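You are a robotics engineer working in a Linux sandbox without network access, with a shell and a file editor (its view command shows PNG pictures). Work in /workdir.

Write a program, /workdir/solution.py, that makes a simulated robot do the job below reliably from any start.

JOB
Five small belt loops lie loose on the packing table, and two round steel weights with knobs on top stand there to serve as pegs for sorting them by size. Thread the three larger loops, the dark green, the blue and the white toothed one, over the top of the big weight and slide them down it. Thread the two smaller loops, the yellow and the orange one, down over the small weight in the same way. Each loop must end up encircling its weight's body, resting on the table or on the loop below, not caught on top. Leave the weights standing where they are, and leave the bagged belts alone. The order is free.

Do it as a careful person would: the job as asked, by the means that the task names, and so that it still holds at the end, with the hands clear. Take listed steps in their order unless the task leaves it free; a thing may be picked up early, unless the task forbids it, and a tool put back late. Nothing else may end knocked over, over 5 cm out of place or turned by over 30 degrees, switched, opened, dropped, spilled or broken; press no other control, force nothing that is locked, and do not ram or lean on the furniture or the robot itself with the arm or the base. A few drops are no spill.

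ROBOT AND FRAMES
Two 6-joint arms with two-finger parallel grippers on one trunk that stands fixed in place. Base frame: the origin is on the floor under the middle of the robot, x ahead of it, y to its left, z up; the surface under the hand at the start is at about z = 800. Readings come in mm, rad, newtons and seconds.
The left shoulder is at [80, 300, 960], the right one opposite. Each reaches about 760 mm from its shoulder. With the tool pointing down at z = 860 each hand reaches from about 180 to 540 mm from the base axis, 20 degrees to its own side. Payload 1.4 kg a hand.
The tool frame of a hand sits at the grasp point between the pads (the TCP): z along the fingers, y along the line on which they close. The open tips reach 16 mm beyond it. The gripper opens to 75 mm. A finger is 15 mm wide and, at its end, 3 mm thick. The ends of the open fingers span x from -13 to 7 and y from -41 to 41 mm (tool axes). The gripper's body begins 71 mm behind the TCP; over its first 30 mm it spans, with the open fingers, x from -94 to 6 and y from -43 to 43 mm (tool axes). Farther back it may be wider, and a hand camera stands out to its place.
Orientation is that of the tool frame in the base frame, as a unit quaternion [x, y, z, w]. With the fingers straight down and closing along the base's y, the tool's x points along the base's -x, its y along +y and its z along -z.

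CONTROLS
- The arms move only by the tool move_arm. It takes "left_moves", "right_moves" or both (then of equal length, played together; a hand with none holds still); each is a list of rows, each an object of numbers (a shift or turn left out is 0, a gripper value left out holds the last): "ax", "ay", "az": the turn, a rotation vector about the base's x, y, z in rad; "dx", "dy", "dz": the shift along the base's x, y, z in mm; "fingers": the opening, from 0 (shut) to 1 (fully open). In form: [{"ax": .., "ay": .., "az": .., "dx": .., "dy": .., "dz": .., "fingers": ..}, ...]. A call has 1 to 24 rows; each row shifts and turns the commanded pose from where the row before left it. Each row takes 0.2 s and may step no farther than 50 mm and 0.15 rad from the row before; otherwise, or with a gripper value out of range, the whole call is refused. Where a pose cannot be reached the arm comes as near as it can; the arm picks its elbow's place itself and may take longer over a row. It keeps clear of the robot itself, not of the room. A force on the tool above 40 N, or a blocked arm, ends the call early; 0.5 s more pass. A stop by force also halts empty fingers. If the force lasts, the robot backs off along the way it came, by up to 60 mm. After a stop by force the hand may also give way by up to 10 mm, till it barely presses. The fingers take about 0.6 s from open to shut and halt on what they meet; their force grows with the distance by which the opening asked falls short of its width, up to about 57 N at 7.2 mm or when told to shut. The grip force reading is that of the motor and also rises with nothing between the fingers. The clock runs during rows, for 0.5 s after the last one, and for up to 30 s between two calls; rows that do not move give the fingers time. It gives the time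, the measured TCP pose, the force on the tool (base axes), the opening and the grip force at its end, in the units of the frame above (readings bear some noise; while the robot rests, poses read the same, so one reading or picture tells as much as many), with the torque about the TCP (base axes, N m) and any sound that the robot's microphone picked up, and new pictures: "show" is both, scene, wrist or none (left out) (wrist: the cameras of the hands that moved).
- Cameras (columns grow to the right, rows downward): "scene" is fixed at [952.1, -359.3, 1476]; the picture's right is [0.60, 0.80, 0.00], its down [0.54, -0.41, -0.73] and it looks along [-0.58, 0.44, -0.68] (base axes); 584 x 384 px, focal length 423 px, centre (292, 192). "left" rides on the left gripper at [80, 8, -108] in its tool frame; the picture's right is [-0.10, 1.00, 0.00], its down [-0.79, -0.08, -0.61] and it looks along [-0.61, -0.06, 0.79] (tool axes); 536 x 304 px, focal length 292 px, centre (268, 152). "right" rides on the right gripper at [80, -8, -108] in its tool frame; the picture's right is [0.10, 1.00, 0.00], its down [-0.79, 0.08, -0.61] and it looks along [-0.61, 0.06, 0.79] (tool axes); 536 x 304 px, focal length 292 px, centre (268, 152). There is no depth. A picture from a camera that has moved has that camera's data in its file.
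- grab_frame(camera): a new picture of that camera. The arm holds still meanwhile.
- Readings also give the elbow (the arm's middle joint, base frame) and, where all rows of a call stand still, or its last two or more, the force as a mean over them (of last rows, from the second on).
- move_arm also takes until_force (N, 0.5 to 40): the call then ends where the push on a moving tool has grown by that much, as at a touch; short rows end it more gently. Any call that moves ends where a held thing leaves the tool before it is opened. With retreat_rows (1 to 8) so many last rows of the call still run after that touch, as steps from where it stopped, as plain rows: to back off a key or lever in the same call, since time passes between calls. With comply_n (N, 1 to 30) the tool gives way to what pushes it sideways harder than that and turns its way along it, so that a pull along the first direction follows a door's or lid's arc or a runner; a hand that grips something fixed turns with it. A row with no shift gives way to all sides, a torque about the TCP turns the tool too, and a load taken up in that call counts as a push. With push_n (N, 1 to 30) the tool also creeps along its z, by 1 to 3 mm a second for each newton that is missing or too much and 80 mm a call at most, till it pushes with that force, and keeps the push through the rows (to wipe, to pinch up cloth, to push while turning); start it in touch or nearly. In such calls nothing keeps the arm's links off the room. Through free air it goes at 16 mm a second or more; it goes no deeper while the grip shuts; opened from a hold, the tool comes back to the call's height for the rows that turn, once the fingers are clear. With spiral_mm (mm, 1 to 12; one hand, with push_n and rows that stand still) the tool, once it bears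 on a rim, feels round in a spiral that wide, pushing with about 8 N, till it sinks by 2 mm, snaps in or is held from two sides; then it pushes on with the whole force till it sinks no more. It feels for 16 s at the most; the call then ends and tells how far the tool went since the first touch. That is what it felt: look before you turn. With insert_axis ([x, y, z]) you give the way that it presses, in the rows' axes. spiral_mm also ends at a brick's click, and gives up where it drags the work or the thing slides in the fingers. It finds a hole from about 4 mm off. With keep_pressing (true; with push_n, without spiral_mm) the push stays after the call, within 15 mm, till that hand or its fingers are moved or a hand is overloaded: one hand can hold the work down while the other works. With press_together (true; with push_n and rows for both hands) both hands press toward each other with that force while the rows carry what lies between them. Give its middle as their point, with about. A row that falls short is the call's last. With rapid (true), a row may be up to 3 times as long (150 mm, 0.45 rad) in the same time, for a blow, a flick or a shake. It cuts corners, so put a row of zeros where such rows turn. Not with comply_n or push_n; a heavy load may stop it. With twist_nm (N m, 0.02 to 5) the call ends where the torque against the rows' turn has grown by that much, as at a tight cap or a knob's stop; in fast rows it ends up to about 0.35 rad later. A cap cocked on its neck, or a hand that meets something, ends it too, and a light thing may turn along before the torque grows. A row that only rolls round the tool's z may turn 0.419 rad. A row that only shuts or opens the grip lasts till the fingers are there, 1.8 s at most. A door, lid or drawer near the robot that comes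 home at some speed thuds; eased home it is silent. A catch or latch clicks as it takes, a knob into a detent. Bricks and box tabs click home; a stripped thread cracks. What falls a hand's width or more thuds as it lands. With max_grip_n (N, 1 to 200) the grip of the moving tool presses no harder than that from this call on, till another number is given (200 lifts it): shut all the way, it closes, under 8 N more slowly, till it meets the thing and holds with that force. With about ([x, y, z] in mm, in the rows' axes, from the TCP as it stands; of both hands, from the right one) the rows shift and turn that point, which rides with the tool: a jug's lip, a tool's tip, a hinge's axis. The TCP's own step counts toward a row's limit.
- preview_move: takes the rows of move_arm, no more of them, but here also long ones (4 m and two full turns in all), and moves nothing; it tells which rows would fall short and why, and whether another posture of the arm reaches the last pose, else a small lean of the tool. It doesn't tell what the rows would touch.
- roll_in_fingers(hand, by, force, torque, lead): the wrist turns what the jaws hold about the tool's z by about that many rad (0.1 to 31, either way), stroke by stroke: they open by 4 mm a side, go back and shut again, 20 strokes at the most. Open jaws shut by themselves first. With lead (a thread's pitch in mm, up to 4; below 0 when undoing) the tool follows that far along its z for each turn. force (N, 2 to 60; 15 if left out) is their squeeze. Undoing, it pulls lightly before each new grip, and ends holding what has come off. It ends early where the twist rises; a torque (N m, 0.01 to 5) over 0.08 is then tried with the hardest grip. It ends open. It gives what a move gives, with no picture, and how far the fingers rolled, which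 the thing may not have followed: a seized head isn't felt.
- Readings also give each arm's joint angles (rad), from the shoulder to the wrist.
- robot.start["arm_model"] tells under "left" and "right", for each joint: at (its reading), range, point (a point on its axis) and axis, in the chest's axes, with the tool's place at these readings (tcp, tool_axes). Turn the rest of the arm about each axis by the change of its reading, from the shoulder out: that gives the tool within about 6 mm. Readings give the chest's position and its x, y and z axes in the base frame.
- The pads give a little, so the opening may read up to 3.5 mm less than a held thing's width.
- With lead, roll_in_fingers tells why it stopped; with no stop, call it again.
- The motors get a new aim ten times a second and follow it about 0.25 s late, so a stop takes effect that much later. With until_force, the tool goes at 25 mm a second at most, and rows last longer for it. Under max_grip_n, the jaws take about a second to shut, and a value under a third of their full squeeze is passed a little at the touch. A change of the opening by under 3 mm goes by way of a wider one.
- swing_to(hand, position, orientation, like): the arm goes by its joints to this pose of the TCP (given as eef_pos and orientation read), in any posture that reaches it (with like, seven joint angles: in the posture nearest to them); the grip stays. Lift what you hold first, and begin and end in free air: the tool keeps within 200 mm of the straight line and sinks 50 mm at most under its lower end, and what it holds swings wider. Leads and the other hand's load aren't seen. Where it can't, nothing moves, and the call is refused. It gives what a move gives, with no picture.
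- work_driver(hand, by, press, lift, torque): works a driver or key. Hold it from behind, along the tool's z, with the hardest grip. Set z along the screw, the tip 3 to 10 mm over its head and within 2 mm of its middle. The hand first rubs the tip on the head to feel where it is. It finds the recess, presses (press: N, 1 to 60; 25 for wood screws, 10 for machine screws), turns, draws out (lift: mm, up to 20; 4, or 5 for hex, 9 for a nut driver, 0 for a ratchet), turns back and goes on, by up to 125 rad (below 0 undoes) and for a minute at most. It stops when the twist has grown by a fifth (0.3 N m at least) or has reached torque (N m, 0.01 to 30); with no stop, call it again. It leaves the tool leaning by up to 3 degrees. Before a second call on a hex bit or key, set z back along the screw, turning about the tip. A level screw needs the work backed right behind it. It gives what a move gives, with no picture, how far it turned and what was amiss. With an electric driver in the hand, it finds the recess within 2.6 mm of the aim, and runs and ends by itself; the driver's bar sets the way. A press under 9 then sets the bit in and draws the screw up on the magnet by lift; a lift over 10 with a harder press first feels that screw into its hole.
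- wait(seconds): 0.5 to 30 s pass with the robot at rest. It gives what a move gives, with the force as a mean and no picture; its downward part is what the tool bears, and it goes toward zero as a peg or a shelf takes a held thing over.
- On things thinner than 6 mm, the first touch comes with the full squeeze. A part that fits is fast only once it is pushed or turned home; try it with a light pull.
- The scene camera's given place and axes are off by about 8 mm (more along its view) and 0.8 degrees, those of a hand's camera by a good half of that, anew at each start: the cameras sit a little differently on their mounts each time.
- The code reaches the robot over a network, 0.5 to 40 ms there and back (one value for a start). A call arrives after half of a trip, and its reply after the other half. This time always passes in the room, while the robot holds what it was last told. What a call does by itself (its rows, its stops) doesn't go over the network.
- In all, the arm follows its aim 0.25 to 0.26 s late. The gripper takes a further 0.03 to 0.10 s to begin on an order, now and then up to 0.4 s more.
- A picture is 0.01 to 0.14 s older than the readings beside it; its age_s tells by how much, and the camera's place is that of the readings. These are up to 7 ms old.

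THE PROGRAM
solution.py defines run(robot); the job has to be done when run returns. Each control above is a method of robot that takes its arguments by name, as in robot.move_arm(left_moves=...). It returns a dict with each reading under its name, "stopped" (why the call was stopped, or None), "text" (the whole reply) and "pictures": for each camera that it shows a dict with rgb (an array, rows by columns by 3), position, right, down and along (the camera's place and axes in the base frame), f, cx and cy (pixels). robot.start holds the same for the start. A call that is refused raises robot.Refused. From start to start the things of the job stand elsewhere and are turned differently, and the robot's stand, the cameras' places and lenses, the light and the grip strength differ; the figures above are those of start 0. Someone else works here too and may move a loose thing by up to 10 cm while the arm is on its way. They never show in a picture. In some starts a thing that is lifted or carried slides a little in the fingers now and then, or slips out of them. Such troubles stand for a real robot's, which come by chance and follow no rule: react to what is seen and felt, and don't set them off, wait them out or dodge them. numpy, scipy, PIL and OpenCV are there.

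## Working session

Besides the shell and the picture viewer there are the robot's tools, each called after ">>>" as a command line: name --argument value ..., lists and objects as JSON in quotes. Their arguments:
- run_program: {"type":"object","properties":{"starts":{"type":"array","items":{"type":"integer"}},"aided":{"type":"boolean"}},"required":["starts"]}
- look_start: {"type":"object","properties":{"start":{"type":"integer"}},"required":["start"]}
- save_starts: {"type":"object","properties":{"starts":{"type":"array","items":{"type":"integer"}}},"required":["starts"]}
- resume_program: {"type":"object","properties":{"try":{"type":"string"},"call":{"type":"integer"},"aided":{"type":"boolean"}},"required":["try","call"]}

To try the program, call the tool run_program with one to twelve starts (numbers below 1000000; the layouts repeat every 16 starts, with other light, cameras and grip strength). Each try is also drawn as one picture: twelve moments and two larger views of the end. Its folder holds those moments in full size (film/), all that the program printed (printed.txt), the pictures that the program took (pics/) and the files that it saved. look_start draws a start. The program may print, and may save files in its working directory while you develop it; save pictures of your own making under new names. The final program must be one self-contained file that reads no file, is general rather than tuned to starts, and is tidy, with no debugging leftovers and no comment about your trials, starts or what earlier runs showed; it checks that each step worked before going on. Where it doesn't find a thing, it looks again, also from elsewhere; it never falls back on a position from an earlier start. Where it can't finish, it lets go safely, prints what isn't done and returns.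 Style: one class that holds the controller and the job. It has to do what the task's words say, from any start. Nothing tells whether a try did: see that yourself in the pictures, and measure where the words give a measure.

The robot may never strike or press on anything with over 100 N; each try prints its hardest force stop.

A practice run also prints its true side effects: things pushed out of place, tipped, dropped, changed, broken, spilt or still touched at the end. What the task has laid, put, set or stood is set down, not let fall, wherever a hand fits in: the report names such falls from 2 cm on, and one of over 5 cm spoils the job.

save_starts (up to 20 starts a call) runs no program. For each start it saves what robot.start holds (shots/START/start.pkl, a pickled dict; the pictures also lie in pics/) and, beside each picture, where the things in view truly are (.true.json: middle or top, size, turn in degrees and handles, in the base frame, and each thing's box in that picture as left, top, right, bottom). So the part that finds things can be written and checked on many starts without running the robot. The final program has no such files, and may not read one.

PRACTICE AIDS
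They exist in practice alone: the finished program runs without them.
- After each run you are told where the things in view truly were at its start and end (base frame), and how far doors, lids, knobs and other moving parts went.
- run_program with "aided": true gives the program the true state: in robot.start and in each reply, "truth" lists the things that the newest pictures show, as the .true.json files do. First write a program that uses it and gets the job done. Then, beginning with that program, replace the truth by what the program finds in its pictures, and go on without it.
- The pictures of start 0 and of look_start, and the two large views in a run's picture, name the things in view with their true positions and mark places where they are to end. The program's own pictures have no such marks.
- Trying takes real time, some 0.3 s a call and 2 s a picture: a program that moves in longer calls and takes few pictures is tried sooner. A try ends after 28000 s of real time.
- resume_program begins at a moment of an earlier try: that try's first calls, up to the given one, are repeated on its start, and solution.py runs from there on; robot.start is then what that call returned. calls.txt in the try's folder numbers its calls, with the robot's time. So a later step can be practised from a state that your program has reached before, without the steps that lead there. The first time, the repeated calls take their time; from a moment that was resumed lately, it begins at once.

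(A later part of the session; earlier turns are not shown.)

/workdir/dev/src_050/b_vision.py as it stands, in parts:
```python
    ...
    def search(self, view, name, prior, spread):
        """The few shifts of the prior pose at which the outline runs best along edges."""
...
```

>>> run_program --starts '[505,511,506,501]' --aided true

```text
start 505: the program ran to its end; ended at 273 s after 174 calls; force stops 0; side effects: none; picture: runs/054_start505/film.png
truly, at the start (base frame, mm): 60 mm flat belt middle [581.0, 111.0, 806.0], turned -148.0 degrees; check weight middle [605.0, 237.0, 819.0], turned -44.0 degrees; 54 mm flat belt middle [469.0, 342.0, 804.0], turned -47.0 degrees; 90 mm timing belt middle [499.0, 4.0, 808.0], turned 164.0 degrees; check weight middle [606.0, -30.0, 833.0], turned 74.0 degrees; 90 mm flat belt middle [459.0, -124.0, 808.0], turned 170.0 degrees; green belt middle [698.0, -137.0, 806.0], turned -115.0 degrees
truly, at the end (base frame, mm): 60 mm flat belt middle [604.0, 243.0, 814.0], turned -109.0 degrees; check weight middle [605.0, 237.0, 819.0], turned -48.0 degrees; 54 mm flat belt middle [604.0, 241.0, 804.0], turned -60.0 degrees; 90 mm timing belt middle [600.0, -27.0, 824.0], turned 159.0 degrees; check weight middle [606.0, -30.0, 833.0], turned 74.0 degrees; 90 mm flat belt middle [599.0, -27.0, 808.0], turned 159.0 degrees; green belt middle [607.0, -33.0, 850.0], turned -100.0 degrees
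Setback: the green loop caught on the big weight.
Done: the blue loop lies round the body of the big weight.
Done: the white loop lies round the body of the big weight.
Done: the orange loop lies round the body of the small weight.
Done: the yellow loop lies round the body of the small weight.
Not done in full: the green loop lies round the neck of the big weight, on its shoulder. Its hole is narrower than the body.

start 511: the program ran to its end; ended at 258 s after 171 calls; force stops 0; side effects: none; picture: runs/054_start511/film.png
truly, at the start (base frame, mm): 60 mm flat belt middle [388.0, 111.0, 806.0], turned -130.0 degrees; check weight middle [490.0, 223.0, 819.0], turned 2.0 degrees; 54 mm flat belt middle [415.0, 240.0, 804.0], turned 99.0 degrees; 90 mm timing belt middle [444.0, 7.0, 808.0], turned -166.0 degrees; check weight middle [574.0, 38.0, 833.0], turned 135.0 degrees; 90 mm flat belt middle [439.0, -139.0, 808.0], turned 169.0 degrees; green belt middle [702.0, -144.0, 806.0], turned 62.0 degrees; packing list middle [790.0, 330.0, 800.0], its own corners [[736.0, 213.0, 800.0], [918.0, 318.0, 801.0], [844.0, 447.0, 800.0], [662.0, 342.0, 800.0]], 100% lying open; bag of belts middle [751.0, -512.0, 890.0], turned 93.0 degrees
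truly, at the end (base frame, mm): 60 mm flat belt middle [489.0, 225.0, 814.0], turned -109.0 degrees; check weight middle [489.0, 219.0, 819.0], turned 1.0 degrees; 54 mm flat belt middle [488.0, 222.0, 804.0], turned 107.0 degrees; 90 mm timing belt middle [567.0, 36.0, 824.0], turned -161.0 degrees; check weight middle [574.0, 38.0, 833.0], turned 135.0 degrees; 90 mm flat belt middle [574.0, 32.0, 808.0], turned 169.0 degrees; green belt middle [575.0, 36.0, 850.0], turned 86.0 degrees
Setback: the green loop caught on the big weight.
Done: the blue loop lies round the body of the big weight.
Done: the white loop lies round the body of the big weight.
Done: the orange loop lies round the body of the small weight.
Done: the yellow loop lies round the body of the small weight.
Not done in full: the green loop lies round the neck of the big weight, on its shoulder. Its hole is narrower than the body.

start 506: the program ran to its end; ended at 349 s after 227 calls; force stops 0; side effects: none; picture: runs/054_start506/film.png
truly, at the start (base frame, mm): 60 mm flat belt middle [483.0, 44.0, 806.0], turned 32.0 degrees; check weight middle [590.0, 176.0, 819.0], turned -81.0 degrees; 54 mm flat belt middle [417.0, 225.0, 804.0], turned -140.0 degrees; 90 mm timing belt middle [490.0, -70.0, 808.0], turned -83.0 degrees; check weight middle [581.0, -89.0, 833.0], turned 178.0 degrees; 90 mm flat belt middle [501.0, -193.0, 808.0], turned -29.0 degrees; green belt middle [670.0, -154.0, 806.0], turned -6.0 degrees; packing list middle [790.0, 280.0, 800.0], its own corners [[736.0, 163.0, 800.0], [918.0, 268.0, 801.0], [844.0, 397.0, 800.0], [662.0, 292.0, 800.0]], 100% lying open
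truly, at the end (base frame, mm): 60 mm flat belt middle [591.0, 178.0, 814.0], turned 58.0 degrees; check weight middle [590.0, 175.0, 819.0], turned -81.0 degrees; 54 mm flat belt middle [590.0, 178.0, 804.0], turned -132.0 degrees; 90 mm timing belt middle [576.0, -85.0, 824.0], turned -88.0 degrees; check weight middle [581.0, -89.0, 833.0], turned 178.0 degrees; 90 mm flat belt middle [574.0, -86.0, 808.0], turned -18.0 degrees; green belt middle [583.0, -89.0, 850.0], turned -32.0 degrees
Setback: the white loop caught on the big weight.
Setback: the white loop caught on the big weight.
Setback: the white loop caught on the big weight.
Setback: the green loop caught on the big weight.
Setback: the green loop caught on the big weight.
Done: the blue loop lies round the body of the big weight.
Done: the white loop lies round the body of the big weight.
Done: the orange loop lies round the body of the small weight.
Done: the yellow loop lies round the body of the small weight.
Not done in full: the green loop lies round the neck of the big weight, on its shoulder. Its hole is narrower than the body.

start 501: the program ran to its end; ended at 240 s after 161 calls; force stops 0; side effects: none; picture: runs/054_start501/film.png
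truly, at the start (base frame, mm): 60 mm flat belt middle [463.0, 91.0, 806.0], turned 177.0 degrees; check weight middle [564.0, 226.0, 819.0], turned -21.0 degrees; 54 mm flat belt middle [498.0, 348.0, 804.0], turned -107.0 degrees; 90 mm timing belt middle [446.0, -28.0, 808.0], turned 41.0 degrees; check weight middle [567.0, 16.0, 833.0], turned -90.0 degrees; 90 mm flat belt middle [470.0, -159.0, 808.0], turned 30.0 degrees; green belt middle [630.0, -181.0, 806.0], turned -83.0 degrees
truly, at the end (base frame, mm): 60 mm flat belt middle [563.0, 227.0, 814.0], turned -178.0 degrees; check weight middle [565.0, 221.0, 819.0], turned -21.0 degrees; 54 mm flat belt middle [564.0, 225.0, 804.0], turned -112.0 degrees; 90 mm timing belt middle [566.0, 10.0, 824.0], turned 28.0 degrees; check weight middle [567.0, 16.0, 833.0], turned -90.0 degrees; 90 mm flat belt middle [560.0, 19.0, 808.0], turned 38.0 degrees; green belt middle [568.0, 19.0, 850.0], turned -79.0 degrees
Done: the blue loop lies round the body of the big weight.
Done: the white loop lies round the body of the big weight.
Done: the orange loop lies round the body of the small weight.
Done: the yellow loop lies round the body of the small weight.
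Not done in full: the green loop lies round the neck of the big weight, on its shoulder. Its hole is narrower than the body.
```

```bash
cd /workdir && cp dev/solution_053.py solution.py; for s in 505 511 506; do echo "=== $s"; grep -n "SETBACK" runs/054_start$s/trace.txt | cut -c1-100; done; for s in 505 511; do n=$(grep -n "SETBACK" runs/054_start$s/trace.txt | head -1 | cut -d: -f1); sed -n "$((n-16)),$((n+22))p" runs/054_start$s/trace.txt | grep -v "match v" | cut -c1-210; echo; done
```

```text
=== 505
249:152 242.6 SETBACK the green loop caught on the big weight
=== 511
230:147 226.2 SETBACK the green loop caught on the big weight
=== 506
40: 23  39.7 SETBACK the white loop caught on the big weight
54: 31  52.6 SETBACK the white loop caught on the big weight
68: 39  65.2 SETBACK the white loop caught on the big weight
305:192 299.9 SETBACK the green loop caught on the big weight
325:204 316.1 SETBACK the green loop caught on the big weight
143 231.9 move r [599.5 -62.2 913.1] lean 45 hd 28 miss [-0.4  2.1 -0.6] rot 0.4 F [-10.7, -3.8, -1.1] op 1.2 
144 233.3 move r [599.5 -62.2 893.1] lean 45 hd 28 miss [ 1.2 -0.6  0.2] rot 0.1 F [5.5, 2.0, 1.2] op 1.2 
145 234.0    rel seen [-0.8  2.  47.6] true [ 0.  3. 47.] tilt 0.7 0 fix [-2.9  2.9 -8. ] [-0.9  1.5  0. ]
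146 235.7 move r [599.6 -62.4 893.2] lean 45 hd 27 miss [1.  0.4 3.3] rot 0.5 F [6.7, 3.1, 0.6] op 1.2 
147 236.5    rel seen [-3.6 -0.6 43. ] true [-2.  1. 43.] tilt 0.4 0 fix [-4.6  5.5 -8.8] [-0.8  1.7  0. ]
148 238.0 move r [600.  -62.2 893. ] lean 45 hd 28 miss [2.5 0.5 2.8] rot 0.6 F [-6.1, -1.7, -0.2] op 1.2 
149 238.9 move r [600.  -62.2 893. ] lean 45 hd 28 miss [-1.3 -1.1 -0.7] rot 0.4 F [-8.6, -2.6, -1.2] op 1.2 
150 239.9 move r [600.  -62.2 893. ] lean 45 hd 28 miss [ 0.   0.2 -0.2] rot 0.2 F [5.8, 2.9, -0.2] op 1.2 
151 240.6    rel seen [-0.2 -2.2 47.3] true [ 1. -1. 47.] tilt 0.4 0 fix [-4.3  5.7 -9. ] [-0.7  1.7  0. ]
152 242.6 move r [599.7 -62.4 871.2] lean 45 hd 27 miss [ -2.7  -3.  -12. ] rot 1.3 F [2.0, 1.2, 4.6] op 1.4 
152 242.6 SETBACK the green loop caught on the big weight
153 244.0 move r [602.5 -59.5 913.4] lean 46 hd 28 miss [-1.1 -0.9  1.6] rot 0.3 F [2.3, 0.4, -2.6] op 1.4 
154 245.8 move r [478.2  15.5 913.9] lean 44 hd 27 miss [ 0.3 -0.1 -1.9] rot 0.4 F [4.4, 2.6, -0.1] op 1.2 
155 246.5    rel seen [-121.2   68.5   69.9] true [-118.   72.   70.] tilt 1.0 1 fix [-3.3 -0.8 -8.5] [-1.2  1.2  0. ]
155 246.5 DESCENT green (array([-0.5, -2.5, 74. ]), 3.0) (array([-0.5, -2.5, 52.1]), 3.0) (array([-0.5, -2.5, 44.1]), 3.0)
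156 249.1 move r [599.7 -62.2 913. ] lean 45 hd 28 miss [-0.3  1.1  0.8] rot 0.6 F [-6.4, -2.7, -0.8] op 1.2 
157 250.2 move r [599.7 -62.2 893. ] lean 45 hd 28 miss [0.7 0.6 1. ] rot 0.5 F [0.1, 1.0, 1.8] op 1.2 
158 250.9    rel seen [-2.5  3.  47. ] true [-1.  4. 47.] tilt 0.6 1 fix [-4.4  5.4 -7.9] [-1.   1.5  0. ]
159 252.3 move r [599.8 -62.2 892.8] lean 45 hd 28 miss [ 1.5 -0.8  3.3] rot 0.3 F [5.0, 1.2, -0.1] op 1.2 
160 253.3 move r [599.8 -62.2 892.8] lean 45 hd 28 miss [ 1.  -0.4  0.1] rot 0.4 F [-0.3, -0.9, -2.6] op 1.2 
161 254.1    rel seen [-1.9 -2.  46.1] true [ 0. -1. 46.] tilt 0.5 0 fix [-4.6  5.6 -8.8] [-0.9  1.6  0. ]
162 255.8 move r [599.9 -62.2 893.1] lean 45 hd 28 miss [ 0.2 -0.9  0. ] rot 0.2 F [4.5, 2.6, 0.2] op 1.2 
163 257.4 move r [599.9 -62.2 871.2] lean 45 hd 28 miss [1.6 0.6 2.6] rot 0.5 F [-0.1, 0.4, 2.1] op 1.2 
164 258.1    rel seen [-1.2 -2.6 23.8] true [ 0. -2. 23.] tilt 0.5 0 fix [-3.7  6.1 -7.8] [-0.8  1.6  0. ]
165 260.0 move r [599.7 -62.2 859.1] lean 45 hd 28 miss [-0.7 -0.7 -4.2] rot 0.3 F [1.2, 0.8, 3.9] op 1.2 T

137 213.4    rel seen [-131.    60.    57.9] true [-129.   60.   60.] tilt 1.1 2 fix [-1.4 -7.2 -4.2] [ 2.7 -1.   0. ]
137 213.4 DESCENT green (array([-0.5, -2.5, 74. ]), 3.0) (array([-0.5, -2.5, 52.1]), 3.0) (array([-0.5, -2.5, 44.1]), 3.0)
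138 215.2 move r [449.6  54.1 914.3] lean 46 hd 33 miss [-0.2  0.4  0.7] rot 0.2 F [0.5, -0.5, -3.5] op 1.3 
139 216.9 move r [577.3  -8.8 912.9] lean 47 hd 29 miss [-1.3  1.8 -0.7] rot 0.3 F [-9.9, -4.7, -2.1] op 1.3 
140 218.3 move r [577.3  -8.8 892.9] lean 47 hd 29 miss [ 0.5 -0.6 -1.1] rot 0.2 F [0.3, 1.0, 1.9] op 1.3 
141 219.0    rel seen [ 0.8 -5.8 53.7] true [ 3. -4. 53.] tilt 1.1 1 fix [  0.7 -11.1   1.2] [ 2.5  0.2 -0. ]
142 220.5 move r [577.7  -8.7 892.9] lean 47 hd 29 miss [0.  2.9 2.4] rot 0.5 F [4.1, 2.3, -0.1] op 1.3 
143 221.5 move r [577.7  -8.7 892.9] lean 47 hd 29 miss [-3.2  0.4 -2.2] rot 0.6 F [2.1, 0.6, -2.4] op 1.3 
144 222.4 move r [577.7  -8.7 892.9] lean 47 hd 29 miss [1.1 1.2 1.1] rot 0.4 F [6.5, 3.8, 0.6] op 1.3 
145 223.4 move r [577.7  -8.7 892.9] lean 47 hd 29 miss [-0.7 -0.3 -1.5] rot 0.2 F [-4.7, -2.8, -0.1] op 1.3 
146 224.1    rel seen [ 0.2 -3.2 48.8] true [ 2. -1. 48.] tilt 0.1 1 fix [  0.9 -12.3   1.3] [ 2.5  0.3 -0. ]
147 226.2 move r [577.7  -8.8 871.1] lean 47 hd 29 miss [ -3.8  -1.7 -13.5] rot 1.5 F [0.7, 0.7, 4.5] op 1.3 
147 226.2 SETBACK the green loop caught on the big weight
148 227.6 move r [581.5  -7.1 913.4] lean 49 hd 29 miss [-0.2  0.2  0.4] rot 0.4 F [-1.4, -1.8, -2.9] op 1.3 
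149 229.3 move r [447.7  56.8 913.7] lean 47 hd 33 miss [2.  0.8 1. ] rot 0.3 F [4.6, 4.9, -0.6] op 1.3 
150 230.1    rel seen [-138.    67.1   61.1] true [-135.   67.   63.] tilt 1.3 1 fix [-1.9 -7.5 -3.7] [ 1.8 -0.4  0. ]
150 230.1 DESCENT green (array([-0.5, -2.5, 74. ]), 3.0) (array([-0.5, -2.5, 52.1]), 3.0) (array([-0.5, -2.5, 44.1]), 3.0)
151 231.7 move r [442.8  60.9 914.6] lean 47 hd 33 miss [1.  0.6 1.1] rot 0.4 F [0.5, -0.4, -3.1] op 1.3 
152 233.6 move r [577.6  -9.1 912.8] lean 47 hd 28 miss [-0.9  0.9  0.8] rot 0.3 F [-8.3, -4.9, -0.9] op 1.3 
153 234.8 move r [577.6  -9.1 892.8] lean 47 hd 28 miss [ 0.9 -1.3  0.4] rot 0.2 F [-0.2, 0.3, 2.0] op 1.3 
154 235.5    rel seen [ 1.4 -5.4 51.9] true [ 3. -4. 52.] tilt 0.8 0 fix [  0.9 -11.6   1.6] [2.5 0.2 0. ]
155 237.0 move r [577.5  -8.9 893.2] lean 48 hd 29 miss [-0.4  1.5  0.4] rot 0.3 F [9.6, 5.8, 0.0] op 1.3 
156 237.9 move r [577.5  -8.9 893.2] lean 48 hd 29 miss [0.5 0.  1. ] rot 0.2 F [-0.5, -1.0, -0.9] op 1.3 
157 238.7    rel seen [-1.  -3.1 46. ] true [ 1. -1. 45.] tilt 0.1 0 fix [  1.1 -12.    0.8] [ 2.5  0.3 -0. ]
158 240.9 move r [577.8  -8.9 871.2] lean 47 hd 29 miss [2.2 0.7 3.2] rot 0.6 F [-3.3, -2.8, 1.6] op 1.3 
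159 241.6    rel seen [-3.1 -3.4 23.2] true [-1. -1. 23.] tilt 0.4 0 fix [  1.  -12.1   1.4] [ 2.4  0.3 -0. ]
160 243.2 move r [578.   -8.7 870.8] lean 47 hd 29 miss [1.  2.8 1.9] rot 0.5 F [-5.3, -2.5, 0.4] op 1.3 
```

```bash
cd /workdir && sed -n "1,100p" runs/054_start506/trace.txt | cut -c1-200; sed -n "292,345p" runs/054_start506/trace.txt | grep -v "match v" | cut -c1-200
```

```text
  1   1.2 move l [397.7 297.6 902.3] lean 0 hd -0 miss [ 0.5 -0.4 -0.3] rot 0.1 F [-0.6, -0.4, -1.6] op 75.0 
  2   3.0 move l [300. 380. 950.] lean 0 hd 17 miss [ 0.8 -0.4  0.4] rot 0.4 F [4.5, 0.4, 1.5] op 75.0 
  3   4.1 move r [ 396.7 -301.   902.3] lean 0 hd -0 miss [ 0.3  0.4 -0. ] rot 0.2 F [0.2, 0.3, -1.8] op 75.0 
  4   5.9 move r [ 300. -380.  950.] lean 0 hd -17 miss [1.  0.1 0.6] rot 0.4 F [5.4, -1.1, 1.0] op 75.0 
  5   5.9 discover v3 None blue [ 502.7 -189.8  800. ] 0 [501.0, -193.0, 808.0] 0
  5   5.9 discover v3 None white [492.5 -65.1 800. ] 0 [490.0, -70.0, 808.0] 0
  5   5.9 discover v3 None orange [422.3 235.5 800. ] 0 [417.0, 225.0, 804.0] 0
  5   5.9 discover v3 None yellow [487.2  50.2 800. ] 0 [483.0, 44.0, 806.0] 0
  5   5.9 discover v3 None green [ 673.7 -153.3  800. ] 0 [670.0, -154.0, 806.0] 0
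  5   5.9 discover v3 None big [585.7 -86.4 800. ] 0 [581.0, -89.0, 833.0] 0
  5   5.9 discover v3 None small [596.1 184.1 800. ] 0 [590.0, 176.0, 819.0] 0
  6  11.8 move r [463.4 -80.9 902.6] lean 6 hd 28 miss [-0.8 -0.7 -3.9] rot 0.4 F [0.1, -0.3, 1.4] op 75.0 
  7  12.6    match v4 white 0.67 [ -6.  -17.2  -2. ] [-1.5  2.6 -0. ] n 151 sp 27.8
  7  12.6    fix [ 1.1 14.3  0.9] [ 1.5 -2.6 -0. ]
  7  12.6    match v4 yellow 0.72 [ 1.7 -0.8 -1.1] [-0.2  0.2 -0. ] n 84 sp 15.0
  7  12.6 CHOOSE white None right lean 30 nu 60 excess -0
  8  15.5 move r [469.1 -34.8 903.4] lean 30 hd 30 miss [-0.3  0.1 -0.2] rot 0.4 F [4.5, 2.0, -0.4] op 30.4 
  9  17.3 move r [469.1 -34.8 847.4] lean 30 hd 30 miss [0.2 0.4 1.1] rot 0.5 F [-0.3, -1.5, 1.9] op 30.4 
 10  18.0    match v5 white 0.68 [ 0.   1.3 -6.9] [ 0.   0.8 -0. ] n 129 sp 6.4
 10  18.0    fix [ 0.4 13.   5.6] [ 1.5 -3.4  0. ]
 11  21.3 move r [469.1 -34.8 810.4] lean 30 hd 30 miss [ 0.7  0.7 -4.4] rot 0.4 F [-1.1, -0.5, 4.2] op 30.4 T
 12  22.4 move r [469.1 -34.8 821. ] lean 30 hd 30 miss [3.3 2.  3.8] rot 0.9 F [0.3, 0.3, -1.8] op 30.4 T
 13  23.4 move r [469.1 -34.8 821. ] lean 30 hd 30 miss [0.  0.1 0.3] rot 0.2 F [1.9, 2.5, -2.3] op 30.4 
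 14  24.6 grip 0.0 -> 2.2
 15  27.1 move r [469.4 -35.1 919.5] lean 30 hd 30 miss [-0.3 -0.1  2.6] rot 0.2 F [1.1, 0.4, -1.6] op 2.2 
 16  27.9    match v6 white 0.66 [-3.2 -0.5  2.9] [-0.2  0.2  0. ] n 103 sp 5.0
 17  30.2 move r [ 548.2 -185.3  916.7] lean 30 hd 22 miss [ 1.5 -1.   1.7] rot 0.7 F [-12.0, -0.9, -2.8] op 2.2 
 18  31.0    match v7 white 0.65 [ 0.1 -0.1 -0.3] [0.3 0.1 0. ] n 104 sp 5.0
 18  31.0    match v7 big 0.78 [-1.1  8.  -1.8] [ 0.9  1.  -0. ] n 230 sp 13.0
 18  31.0    rel seen [ -24.  -137.4   71.1] true [ -20. -138.   71.] tilt 1.2 1 fix [-0.6  7.   8.4] [ 0.6 -4.3  0.1]
 18  31.0    match v7 green 0.53 [ 0.  -0.6 -1.1] [-0.  -0.1  0.3] n 63 sp 15.0
 18  31.0 DESCENT white (array([ 0.,  0., 74.]), 7.2) (array([-1. ,  0.5, 49.1]), 4.8) (array([-3.,  6., 12.]), -1.1)
 19  34.2 move r [560.2 -59.6 916.6] lean 30 hd 40 miss [-0.  -4.3  0.6] rot 0.3 F [3.0, 1.2, 2.7] op 2.2 
 20  35.4 move r [560.2 -59.6 896.6] lean 30 hd 40 miss [ 3.1 -0.8  0.3] rot 0.2 F [-1.1, 0.1, -1.8] op 2.2 
 21  36.1    match v8 white 0.66 [ 0.  -0.2  0.1] [-0.1 -0.1  0. ] n 104 sp 5.0
 21  36.1    match v8 big 0.77 [-1.1 -3.9  2.7] [-0.3  0.1  0. ] n 100 sp 6.7
 21  36.1    rel seen [-2.   4.2 46.2] true [-2.  4. 46.] tilt 0.3 1 fix [ 0.4 10.5  5.9] [ 0.9 -4.4  0. ]
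 22  38.1 move r [560.2 -59.4 896.6] lean 30 hd 40 miss [ 1.4 -0.3  1.6] rot 0.2 F [1.0, 0.5, 0.8] op 2.2 
 23  39.7 move r [559.2 -58.9 871.7] lean 30 hd 40 miss [-1.  -1.2 -7.1] rot 0.6 F [-2.6, 0.4, 1.2] op 2.2 
 23  39.7 SETBACK the white loop caught on the big weight
 24  41.2 move r [560.2 -57.7 916.9] lean 31 hd 40 miss [ 2.1  0.9 10.2] rot 1.3 F [0.6, 0.4, -1.3] op 2.2 
 25  43.0 move r [ 548.2 -185.3  916.9] lean 30 hd 22 miss [3.3 1.5 6.3] rot 1.2 F [-1.4, 0.0, -3.0] op 2.2 
 26  43.8    match v9 white 0.59 [ 0.   0.1 -0.1] [0. 0. 0.] n 104 sp 5.0
 26  43.8    match v9 big 0.80 [ 1.2  3.5 -1.2] [ 0.1 -0.1  0. ] n 230 sp 12.7
 26  43.8    rel seen [ -26.2 -137.    64.3] true [ -22. -138.   64.] tilt 1.5 2 fix [-0.7  7.2  7.3] [ 0.7 -4.4  0. ]
 26  43.8 DESCENT white (array([ 0.,  0., 74.]), 7.2) (array([-1. ,  0.5, 49.1]), 4.8) (array([-3.,  6., 12.]), -1.1)
 27  46.6 move r [560.2 -59.5 916.7] lean 30 hd 40 miss [ 2.   0.4 -3.9] rot 0.5 F [6.4, 2.1, 2.4] op 2.2 
 28  48.0 move r [560.2 -59.5 896.7] lean 30 hd 40 miss [1.2 2.2 3.6] rot 0.6 F [-3.0, -1.6, -0.4] op 2.2 
 29  48.8    match v10 white 0.65 [0.1 0.1 0.2] [-0.  -0.2 -0. ] n 104 sp 5.0
 29  48.8    match v10 big 0.78 [-0.9 -2.8  1.6] [-0.1 -0.  -0. ] n 102 sp 6.7
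 29  48.8    rel seen [-0.3  0.4 43.8] true [ 0.  0. 44.] tilt 0.4 1 fix [0.3 9.9 5.8] [ 0.8 -4.4  0. ]
 30  50.8 move r [560.2 -59.6 896.6] lean 30 hd 40 miss [ 1.   0.3 -1.7] rot 0.4 F [-2.9, -1.4, -2.3] op 2.2 
 31  52.6 move r [559.2 -59.1 871.7] lean 30 hd 40 miss [-2.  -1.7 -9.8] rot 1.2 F [3.1, 0.6, 0.7] op 2.2 
 31  52.6 SETBACK the white loop caught on the big weight
 32  54.0 move r [561.2 -57.4 917.4] lean 31 hd 40 miss [-1.1  0.7  5.3] rot 0.6 F [6.9, 2.8, 2.1] op 2.2 
 33  55.8 move r [ 548.2 -185.3  916.7] lean 30 hd 22 miss [1.4 0.8 4. ] rot 0.6 F [2.5, 0.8, -1.7] op 2.2 
 34  56.5    match v11 white 0.61 [-0.2  0.1 -0.2] [0.1 0.2 0. ] n 104 sp 5.0
 34  56.5    match v11 big 0.80 [ 0.8  2.8 -1.7] [ 0.1 -0.1  0. ] n 230 sp 12.7
 34  56.5    rel seen [ -23.9 -135.4   66.8] true [ -20. -136.   67.] tilt 1.0 1 fix [-0.4  7.3  7.7] [ 0.7 -4.3  0. ]
 34  56.5 DESCENT white (array([ 0.,  0., 74.]), 7.2) (array([-1. ,  0.5, 49.1]), 4.8) (array([-3.,  6., 12.]), -1.2)
 35  59.5 move r [560.3 -59.6 916.7] lean 30 hd 40 miss [ 0.   2.1 -7.7] rot 0.5 F [6.1, 1.7, 3.8] op 2.2 
 36  60.9 move r [560.3 -59.6 896.7] lean 30 hd 40 miss [-0.6  1.4 -2.3] rot 0.7 F [2.0, 0.4, 1.4] op 2.2 
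 37  61.7    match v12 white 0.66 [-0.   0.   0.1] [-0.  -0.1 -0. ] n 103 sp 5.0
 37  61.7    match v12 big 0.75 [-2.8 -1.   1.4] [-0.4  0.3  0. ] n 103 sp 6.7
 37  61.7    rel seen [ 3. -1. 50.] true [ 3. -1. 50.] tilt 1.2 1 fix [1.9 7.7 6.4] [ 1.1 -4.6  0. ]
 38  63.6 move r [560.3 -59.7 896.6] lean 30 hd 40 miss [1.2 1.8 4.7] rot 0.6 F [-5.6, -2.7, -0.9] op 2.2 
 39  65.2 move r [559.3 -59.2 871.7] lean 30 hd 40 miss [-1.2 -0.9 -9.8] rot 0.8 F [1.4, -1.1, 1.0] op 2.2 
 39  65.2 SETBACK the white loop caught on the big weight
 41  66.7 move r [560.5 -58.3 917.1] lean 31 hd 40 miss [1.1 0.2 8.5] rot 0.8 F [10.4, 3.8, 1.0] op 2.2 
 42  68.7 move r [394.6 -69.3 916.6] lean 30 hd 30 miss [5.9 2.  7.5] rot 1.3 F [-2.6, -2.5, -3.3] op 2.2 
 43  70.7 move r [394.6 -69.3 837.6] lean 30 hd 30 miss [-2.6 -1.7 -1.9] rot 0.3 F [3.5, 2.5, 0.5] op 2.2 
 44  72.4 move r [394.6 -69.3 815.6] lean 30 hd 30 miss [-3.3 -2.6 -5.5] rot 0.4 F [-0.2, -0.6, 4.7] op 2.2 T
 45  73.5 grip 7.2 -> 6.5
 46  75.1 move r [397.9 -66.7 833.1] lean 31 hd 30 miss [-1.1 -0.4 -0.4] rot 0.2 F [-0.4, -0.2, -1.4] op 6.5 T
 47  75.8    TRUTH white [582.0, -88.0, 867.0] -> [413.0, -95.0, 808.0] tilt 0
 47  75.8    match v14 white 0.68 [ -1.   -0.3 -11.7] [-1.  -0.7 -0.1] n 118 sp 3.0
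 48  78.4 move r [399.1 -66.2 903.3] lean 31 hd 30 miss [-1.1 -1.1  1. ] rot 0.3 F [0.6, -0.6, -2.6] op 6.5 
 49  80.6 move r [ 470.6 -197.7  902.6] lean 6 hd 14 miss [ 1.4  1.1 -0.1] rot 0.3 F [-12.0, -2.9, -1.7] op 75.0 
 50  81.4    match v15 blue 0.66 [ 2.5 -2.3  6.9] [-0.6 -0.3 -0. ] n 115 sp 15.6
 50  81.4    fix [-0.   9.  -0.4] [ 1.6 -4.2  0. ]
 50  81.4    match v15 white 0.70 [-1.1  8.8 -0.4] [ 0.1 -0.1  0. ] n 109 sp 15.0
 50  81.4 CHOOSE blue None right lean 35 nu 70 excess -3
 51  83.8 move r [ 467.2 -197.3  903. ] lean 6 hd 14 miss [0.1 0.  0.1] rot 0.2 F [-2.8, -0.9, -2.6] op 75.0 
 52  86.0 move r [ 483.9 -156.   903.1] lean 35 hd 20 miss [-2.9 -0.7 -4.3] rot 0.6 F [4.7, 0.2, 0.2] op 30.4 
 53  88.0 move r [ 483.9 -156.   846.6] lean 35 hd 20 miss [-2.2 -1.2 -3.3] rot 0.4 F [0.1, -0.5, 1.8] op 30.4 
 54  88.7    match v16 blue 0.73 [ -0.9   2.4 -11.4] [0.6 0.1 0. ] n 96 sp 7.2
 54  88.7    fix [0.8 7.2 5.6] [ 1.1 -4.4  0. ]
 55  90.2 move r [ 483.9 -156.   841.6] lean 35 hd 20 miss [-1.5  0.7 -3. ] rot 0.2 F [-0.4, -0.7, 1.4] op 30.4 
 56  92.3 move r [ 483.9 -156.   810.1] lean 35 hd 20 miss [-0.2 -0.5 -2.4] rot 0.2 F [0.2, 0.1, 3.8] op 30.4 T
 57  93.3 move r [ 483.9 -156.   815. ] lean 35 hd 20 miss [2.6 0.7 1.5] rot 0.7 F [2.0, 1.0, -2.1] op 30.4 T
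 58  94.4 grip 0.0 -> 1.6
 59  97.0 move r [ 481.4 -156.9  919.3] lean 34 hd 20 miss [-0.7  1.1 -2.5] rot 0.1 F [0.5, 0.0, -2.5] op 1.6 
 60  97.7    match v17 blue 0.76 [-3.7 -0.4  7.2] [ 0.4 -0.5  0. ] n 83 sp 5.0
 61  99.4 move r [ 543.1 -192.5  912. ] lean 35 hd 22 miss [ 0.4  1.6 -0.3] rot 0.4 F [-5.0, -0.6, -0.7] op 1.6 
 62 100.2    match v18 blue 0.76 [ 0.1 -0.  -0.1] [-0.1 -0.  -0. ] n 84 sp 5.0
 62 100.2    match v18 big 0.81 [ 0.7  0.9 -3.1] [ 0.4  0.1 -0. ] n 230 sp 11.4
 62 100.2    rel seen [ -28.  -141.7   73.5] true [ -24. -143.   74.] tilt 0.6 1 fix [-0.3  7.1  9.3] [ 0.7 -4.5  0. ]
 62 100.2    match v18 green 0.33 [ 0.3  0.4 -1. ] [ 0.  -0.1  1. ] n 102 sp 15.0
 62 100.2 DESCENT blue (array([ 0.,  0., 74.]), 8.1) (array([-3. ,  1.5, 49.1]), 4.7) (array([-6. ,  4.5, 12. ]), -2.1)
 63 103.1 move r [559.9 -59.2 911.6] lean 34 hd 40 miss [1.1 0.1 0.1] rot 0.1 F [-1.5, -1.4, 0.0] op 1.6 
184 290.1 move r [554.8 -63.8 914.3] lean 43 hd 21 miss [-0.   1.3 -4.2] rot 0.5 F [0.8, 0.5, -0.7] op 1.2 
185 291.5 move r [554.8 -63.8 894.3] lean 43 hd 21 miss [-2.4 -1.  -7. ] rot 0.5 F [-2.7, -2.3, 0.3] op 1.2 
186 292.2    rel seen [ 8.1  3.7 58. ] true [10.  5. 58.] tilt 0.4 1 fix [-0.5  7.  10.9] [ 0.9 -4.1 -0. ]
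187 294.2 move r [554.9 -63.8 894.6] lean 44 hd 21 miss [-1.4  0.3 -1.6] rot 0.3 F [6.6, 2.5, 0.7] op 1.2 
188 295.1 move r [554.9 -63.8 894.6] lean 44 hd 21 miss [-1.3  0.2 -1.4] rot 0.4 F [4.5, 2.3, -0.6] op 1.2 
189 296.1 move r [554.9 -63.8 894.6] lean 44 hd 21 miss [-1.4 -0.1 -1.5] rot 0.3 F [4.6, 3.4, 0.7] op 1.2 
190 297.1 move r [554.9 -63.8 894.6] lean 44 hd 21 miss [ 0.8 -0.7 -0.3] rot 0.2 F [4.8, 2.7, 0.2] op 1.2 
191 297.8    rel seen [-0.3  1.1 47.4] true [ 1.  2. 48.] tilt 0.1 2 fix [-0.1  7.5 10.6] [ 0.9 -4.1 -0. ]
192 299.9 move r [554.9 -63.5 872.5] lean 44 hd 21 miss [ -4.8  -0.7 -13.2] rot 1.7 F [0.8, 1.2, 3.5] op 1.2 
192 299.9 SETBACK the green loop caught on the big weight
193 301.3 move r [559.7 -62.8 914.8] lean 46 hd 21 miss [1.9 0.5 0.8] rot 0.3 F [-0.2, -0.7, -1.5] op 1.2 
194 303.1 move r [ 532.6 -205.3  914.4] lean 44 hd 22 miss [ 2.   0.7 -0.8] rot 0.5 F [4.0, 2.2, -0.9] op 1.2 
195 303.8    rel seen [ -27.3 -144.    70.1] true [ -21. -144.   71.] tilt 1.4 3 fix [-3.6  5.5 11.9] [ 0.5 -4.7  0. ]
195 303.8 DESCENT green (array([ 0.,  0., 74.]), 3.0) (array([ 0. ,  0. , 52.1]), 3.0) (array([ 0. ,  0. , 44.1]), 3.0)
196 306.4 move r [555.2 -63.3 914.6] lean 44 hd 21 miss [3.1 0.5 3.3] rot 0.3 F [-4.2, -3.0, -0.9] op 1.2 
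197 307.6 move r [555.2 -63.3 894.6] lean 44 hd 21 miss [-1.4  0.3 -3.1] rot 0.6 F [-0.7, 0.3, 1.6] op 1.2 
198 308.4    rel seen [ 4.   4.  49.2] true [ 5.  5. 49.] tilt 0.7 2 fix [-1.4  9.5 11. ] [ 1.  -4.4 -0. ]
199 310.1 move r [554.9 -63.6 894.7] lean 44 hd 21 miss [-1.9 -0.8  2.5] rot 0.2 F [5.5, 1.8, -1.3] op 1.2 
200 311.0 move r [554.9 -63.6 894.7] lean 44 hd 21 miss [ 0.8 -1.2  1.6] rot 0.3 F [7.0, 2.6, -0.3] op 1.2 
201 312.0 move r [554.9 -63.6 894.7] lean 44 hd 21 miss [1.8 0.2 2.1] rot 0.7 F [-1.3, 0.0, -2.1] op 1.2 
202 313.0 move r [554.9 -63.6 894.7] lean 44 hd 21 miss [-0.1 -0.   0.8] rot 0.2 F [4.2, 1.7, -0.5] op 1.2 
203 313.7    rel seen [-0.   0.5 46.4] true [ 1.  1. 46.] tilt 0.3 1 fix [-1.4  9.9 10.8] [ 1.  -4.3 -0. ]
204 316.1 move r [555.  -63.6 872.5] lean 44 hd 21 miss [ -4.7  -1.5 -13.2] rot 1.2 F [0.7, 0.9, 4.7] op 1.2 
204 316.1 SETBACK the green loop caught on the big weight
205 317.5 move r [559.7 -62.1 914.7] lean 45 hd 21 miss [-0.8  0.2 -1.1] rot 0.2 F [0.3, 1.3, -1.8] op 1.2 
206 319.3 move r [ 532.6 -205.3  914.5] lean 44 hd 22 miss [ 0.3  1.  -3.3] rot 0.6 F [3.5, 1.4, -0.4] op 1.2 
207 320.1    rel seen [ -24.8 -147.    72.6] true [ -18. -147.   74.] tilt 1.5 3 fix [-4.   5.5 11.7] [ 0.5 -4.7  0. ]
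207 320.1 DESCENT green (array([ 0.,  0., 74.]), 3.0) (array([ 0. ,  0. , 52.1]), 3.0) (array([ 0. ,  0. , 44.1]), 3.0)
208 322.7 move r [555.2 -63.4 914.4] lean 44 hd 21 miss [ 3.  -0.1  2.3] rot 0.3 F [-5.2, -2.6, -0.1] op 1.2 
209 323.9 move r [555.2 -63.4 894.4] lean 44 hd 21 miss [-1.1 -0.7 -0.4] rot 0.4 F [-0.3, 0.5, 1.9] op 1.2 
210 324.6    rel seen [ 3.9  5.1 46.2] true [ 5.  6. 46.] tilt 1.0 2 fix [-1.1  9.5 11.1] [ 1.  -4.4 -0. ]
211 326.3 move r [555.2 -63.5 894.6] lean 44 hd 21 miss [-0.3 -0.5  4.8] rot 0.3 F [3.6, 2.1, -2.5] op 1.2 
212 327.0    rel seen [ 0.4  0.8 41.9] true [ 2.  1. 42.] tilt 0.3 1 fix [-1.   9.4 10.6] [ 1.1 -4.4 -0. ]
213 328.9 move r [555.2 -63.8 894.6] lean 44 hd 21 miss [1.3 0.3 0.4] rot 0.3 F [-0.4, -0.3, -2.9] op 1.2 
214 329.9 move r [555.2 -63.8 894.6] lean 44 hd 21 miss [-0.8  0.4 -0.2] rot 0.1 F [-3.2, -0.3, -0.9] op 1.2 
215 331.4 move r [555.2 -63.8 872.7] lean 44 hd 21 miss [ 0.5 -1.1  0.6] rot 0.2 F [-0.4, -0.5, 2.7] op 1.2 
```

```bash
cd /workdir && cat > dev/gb.py <<'E'
import re,glob,sys,numpy as np
np.set_printoptions(precision=1,suppress=True,linewidth=200)
num=lambda s:np.array([float(x) for x in s.split()])
rows={}
for f in sorted(sum([glob.glob(f'runs/{r}_*/trace.txt') for r in sys.argv[1:]],[])):
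    L=open(f).read().split('\n'); name=None
    for i,l in enumerate(L):
        m=re.search(r'DESCENT (\w+) \(array\(\[(.*?)\]',l)
        if m: name=m.group(1); want=num(m.group(2).replace(',',' ')); last=None; z0=None; continue
        if not name: continue
        m=re.search(r'rel seen \[(.*?)\] true \[(.*?)\]',l)
        if m: last=(num(m.group(1)),num(m.group(2))); continue
        m=re.search(r'move (\w) \[(.*?)\] lean (\d+) hd (\S+) miss \[(.*?)\]',l)
        if m:
            g=num(m.group(2)); miss=num(m.group(5))
            if last is not None and z0 is not None and g[2]<z0-12:
                h=np.radians(float(m.group(4))); R=np.array([[np.cos(h),np.sin(h)],[-np.sin(h),np.cos(h)]])
                caught='caught' in L[i+1]
                rows.setdefault(name,[]).append(np.r_[R@(last[1]-last[0])[:2],(last[1]-last[0])[2],R@-pm[:2],R@-miss[:2],miss[2],caught,int(m.group(3)),m.group(1)=='l',int(f.split('start')[1].split('/')[0])])
                name=None
            else: z0=g[2]; pm=miss
for n,r in rows.items():
    r=np.array(r); c=r[:,8]>0
    print(n,len(r),'caught',c.sum(),'bias',r[:,:3].mean(0),'sd',r[:,:3].std(0),'dev after (free)',r[~c,5:8].mean(0),r[~c,5:8].std(0))
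    print(r[c])
E
ls runs/*/trace.txt | sed 's/runs.//; s/_.*//' | uniq -c | tr '\n' ' '; python3 dev/gb.py 039 042 043 045 046 050 051 054
```

```text
      1 019       2 020       2 021       1 022       6 023      12 024      12 025       8 026       7 027       4 029      12 030      12 035      12 036      12 037       1 038      12 039       1 040       1 041      12 042      12 043      10 045       6 046       1 048      12 050       8 051       1 052       4 054 yellow 43 caught 0 bias [-0.1  0.1  0.2] sd [1.  0.5 0.8] dev after (free) [-0.2  0.1  0.2] [0.9 0.8 1.6]
[]
green 61 caught 16 bias [ 5.5 -3.7 -3.3] sd [25.1 16.4 16.9] dev after (free) [-0.2  0.3  0.6] [0.8 0.6 2.5]
[[ -1.6   0.1   0.7  -0.3  -0.4   2.9  -0.7 -13.7   1.   35.    1.  167. ]
 [ -1.4  -0.3   0.8   0.5  -0.2   1.4   0.4  -7.7   1.   36.    1.  167. ]
 [ -1.6  -0.2   0.8   0.3  -1.    2.1  -0.2 -13.5   1.   36.    1.  167. ]
 [  2.6   1.4  -0.3  -1.1  -0.7   4.    1.5 -12.7   1.   51.    0.  175. ]
 [  2.9   0.5  -0.2   0.1  -0.3   4.9  -0.3 -12.9   1.   51.    0.  175. ]
 [ -0.6  -0.3   1.2  -0.6  -0.5  -0.2   1.5 -11.2   1.   34.    0.  177. ]
 [ -0.6  -0.3   1.3   0.7   0.8   2.1  -0.2 -12.5   1.   34.    0.  177. ]
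 [116.  -74.9 -80.2   0.4  -0.8   3.1  -0.9 -14.2   1.   55.    1.  185. ]
 [114.2 -76.7 -77.1  -1.    0.4   3.7  -0.8 -14.1   1.   55.    1.  185. ]
 [ -0.2   0.2   1.1   0.5   0.3   1.6  -0.7 -11.7   1.   29.    0.  145. ]
 [ -3.8  -1.1   2.3   0.6   0.    1.    0.2  -9.8   1.   30.    0.  317. ]
 [  2.    0.6   0.1   0.6  -0.6   3.5   1.3 -12.    1.   46.    0.  233. ]
 [  1.6   0.5  -0.3  -0.1  -0.2   3.8   1.4 -12.    1.   45.    0.  505. ]
 [  1.5   0.4   0.6  -0.5   0.9   4.7  -1.1 -13.2   1.   44.    0.  506. ]
 [  1.1   0.1  -0.4   0.1  -0.    4.9  -0.3 -13.2   1.   44.    0.  506. ]
 [  2.6   1.1  -0.8   0.8  -0.1   4.1  -0.4 -13.5   1.   47.    0.  511. ]]
blue 44 caught 0 bias [-0.6 -0.   0.2] sd [0.4 0.4 0.4] dev after (free) [-0.2  0.2  0.6] [1.  0.8 1.9]
[]
white 46 caught 3 bias [-0.7 -0.1  0.4] sd [0.9 0.6 0.5] dev after (free) [-0.6  0.2  0.8] [0.9 0.8 2.2]
[[ -0.1  -0.2  -0.2  -0.9   1.1   1.5   0.3  -7.1   1.   30.    0.  506. ]
 [ -0.   -0.5   0.2  -1.    0.4   2.6   0.   -9.8   1.   30.    0.  506. ]
 [  0.    0.    0.   -2.1  -0.6   1.5  -0.1  -9.8   1.   30.    0.  506. ]]
orange 53 caught 0 bias [ 1.2 -0.1 -0.4] sd [1.7 0.7 0.6] dev after (free) [-0.5 -0.1  0.7] [0.9 0.7 1.7]
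[]
```

```bash
cd /workdir && cat >> dev/gb.py <<'E'
r=np.array(rows['green']); r=r[np.abs(r[:,0])<10]; print(r[np.argsort(r[:,9])])
E
python3 dev/gb.py 035 036 037 039 042 043 045 046 050 051 054 | tail -105
```

```text
blue 80 caught 0 bias [-0.5  0.   0.3] sd [0.4 0.4 0.5] dev after (free) [-0.3  0.2  0.8] [1.  0.7 2.1]
[]
white 82 caught 3 bias [-0.6 -0.   0.5] sd [0.7 0.5 0.5] dev after (free) [-0.5  0.2  0.8] [0.9 0.8 2.2]
[[ -0.1  -0.2  -0.2  -0.9   1.1   1.5   0.3  -7.1   1.   30.    0.  506. ]
 [ -0.   -0.5   0.2  -1.    0.4   2.6   0.   -9.8   1.   30.    0.  506. ]
 [  0.    0.    0.   -2.1  -0.6   1.5  -0.1  -9.8   1.   30.    0.  506. ]]
orange 95 caught 0 bias [ 0.9 -0.  -0.4] sd [1.4 0.6 0.6] dev after (free) [-0.4 -0.1  0.4] [1.  0.7 2. ]
[]
yellow 81 caught 1 bias [-0.2  0.2  0.3] sd [1.4 0.6 1.5] dev after (free) [-0.1 -0.  -0.2] [0.8 0.8 1.8]
[[ -1.3   0.2   0.8  -1.2   0.1   2.9   1.   -9.9   1.   33.    1.  137. ]]
green 100 caught 20 bias [ 3.1 -2.3 -1.7] sd [19.9 12.9 13.3] dev after (free) [-0.1  0.2  0.5] [0.8 0.7 2.5]
[[ -0.5   0.    1.1  -0.6   0.4   1.3  -2.6 -11.    1.   30.    0.  145. ]
 [  1.6   0.    0.    0.5   0.5   4.4   0.2 -13.    1.   48.    0.  143. ]
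 [  2.7  -0.6  -0.3  -0.7  -0.8   6.7  -0.8 -13.    1.   51.    0.  154. ]
 [  3.8  -0.8  -0.3  -0.5  -0.1   6.6  -0.9 -13.2   1.   51.    0.  154. ]
 [ -1.6   0.1   0.7  -0.3  -0.4   2.9  -0.7 -13.7   1.   35.    1.  167. ]
 [ -1.4  -0.3   0.8   0.5  -0.2   1.4   0.4  -7.7   1.   36.    1.  167. ]
 [ -1.6  -0.2   0.8   0.3  -1.    2.1  -0.2 -13.5   1.   36.    1.  167. ]
 [  2.6   1.4  -0.3  -1.1  -0.7   4.    1.5 -12.7   1.   51.    0.  175. ]
 [  2.9   0.5  -0.2   0.1  -0.3   4.9  -0.3 -12.9   1.   51.    0.  175. ]
 [ -0.6  -0.3   1.2  -0.6  -0.5  -0.2   1.5 -11.2   1.   34.    0.  177. ]
 [ -0.6  -0.3   1.3   0.7   0.8   2.1  -0.2 -12.5   1.   34.    0.  177. ]
 [116.  -74.9 -80.2   0.4  -0.8   3.1  -0.9 -14.2   1.   55.    1.  185. ]
 [114.2 -76.7 -77.1  -1.    0.4   3.7  -0.8 -14.1   1.   55.    1.  185. ]
 [ -0.2   0.2   1.1   0.5   0.3   1.6  -0.7 -11.7   1.   29.    0.  145. ]
 [ -3.8  -1.1   2.3   0.6   0.    1.    0.2  -9.8   1.   30.    0.  317. ]
 [  2.    0.6   0.1   0.6  -0.6   3.5   1.3 -12.    1.   46.    0.  233. ]
 [  1.6   0.5  -0.3  -0.1  -0.2   3.8   1.4 -12.    1.   45.    0.  505. ]
 [  1.5   0.4   0.6  -0.5   0.9   4.7  -1.1 -13.2   1.   44.    0.  506. ]
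 [  1.1   0.1  -0.4   0.1  -0.    4.9  -0.3 -13.2   1.   44.    0.  506. ]
 [  2.6   1.1  -0.8   0.8  -0.1   4.1  -0.4 -13.5   1.   47.    0.  511. ]]
[[ -1.    0.3   0.9 ...   6.    0.  120. ]
 [ -1.5   1.8   3.1 ...   6.    1.  132. ]
 [ -0.6   0.5   1.  ...   6.    0.  152. ]
 ...
 [  2.9   0.5  -0.2 ...  51.    0.  175. ]
 [  3.8  -0.8  -0.3 ...  51.    0.  154. ]
 [  2.6   1.4  -0.3 ...  51.    0.  175. ]]
```

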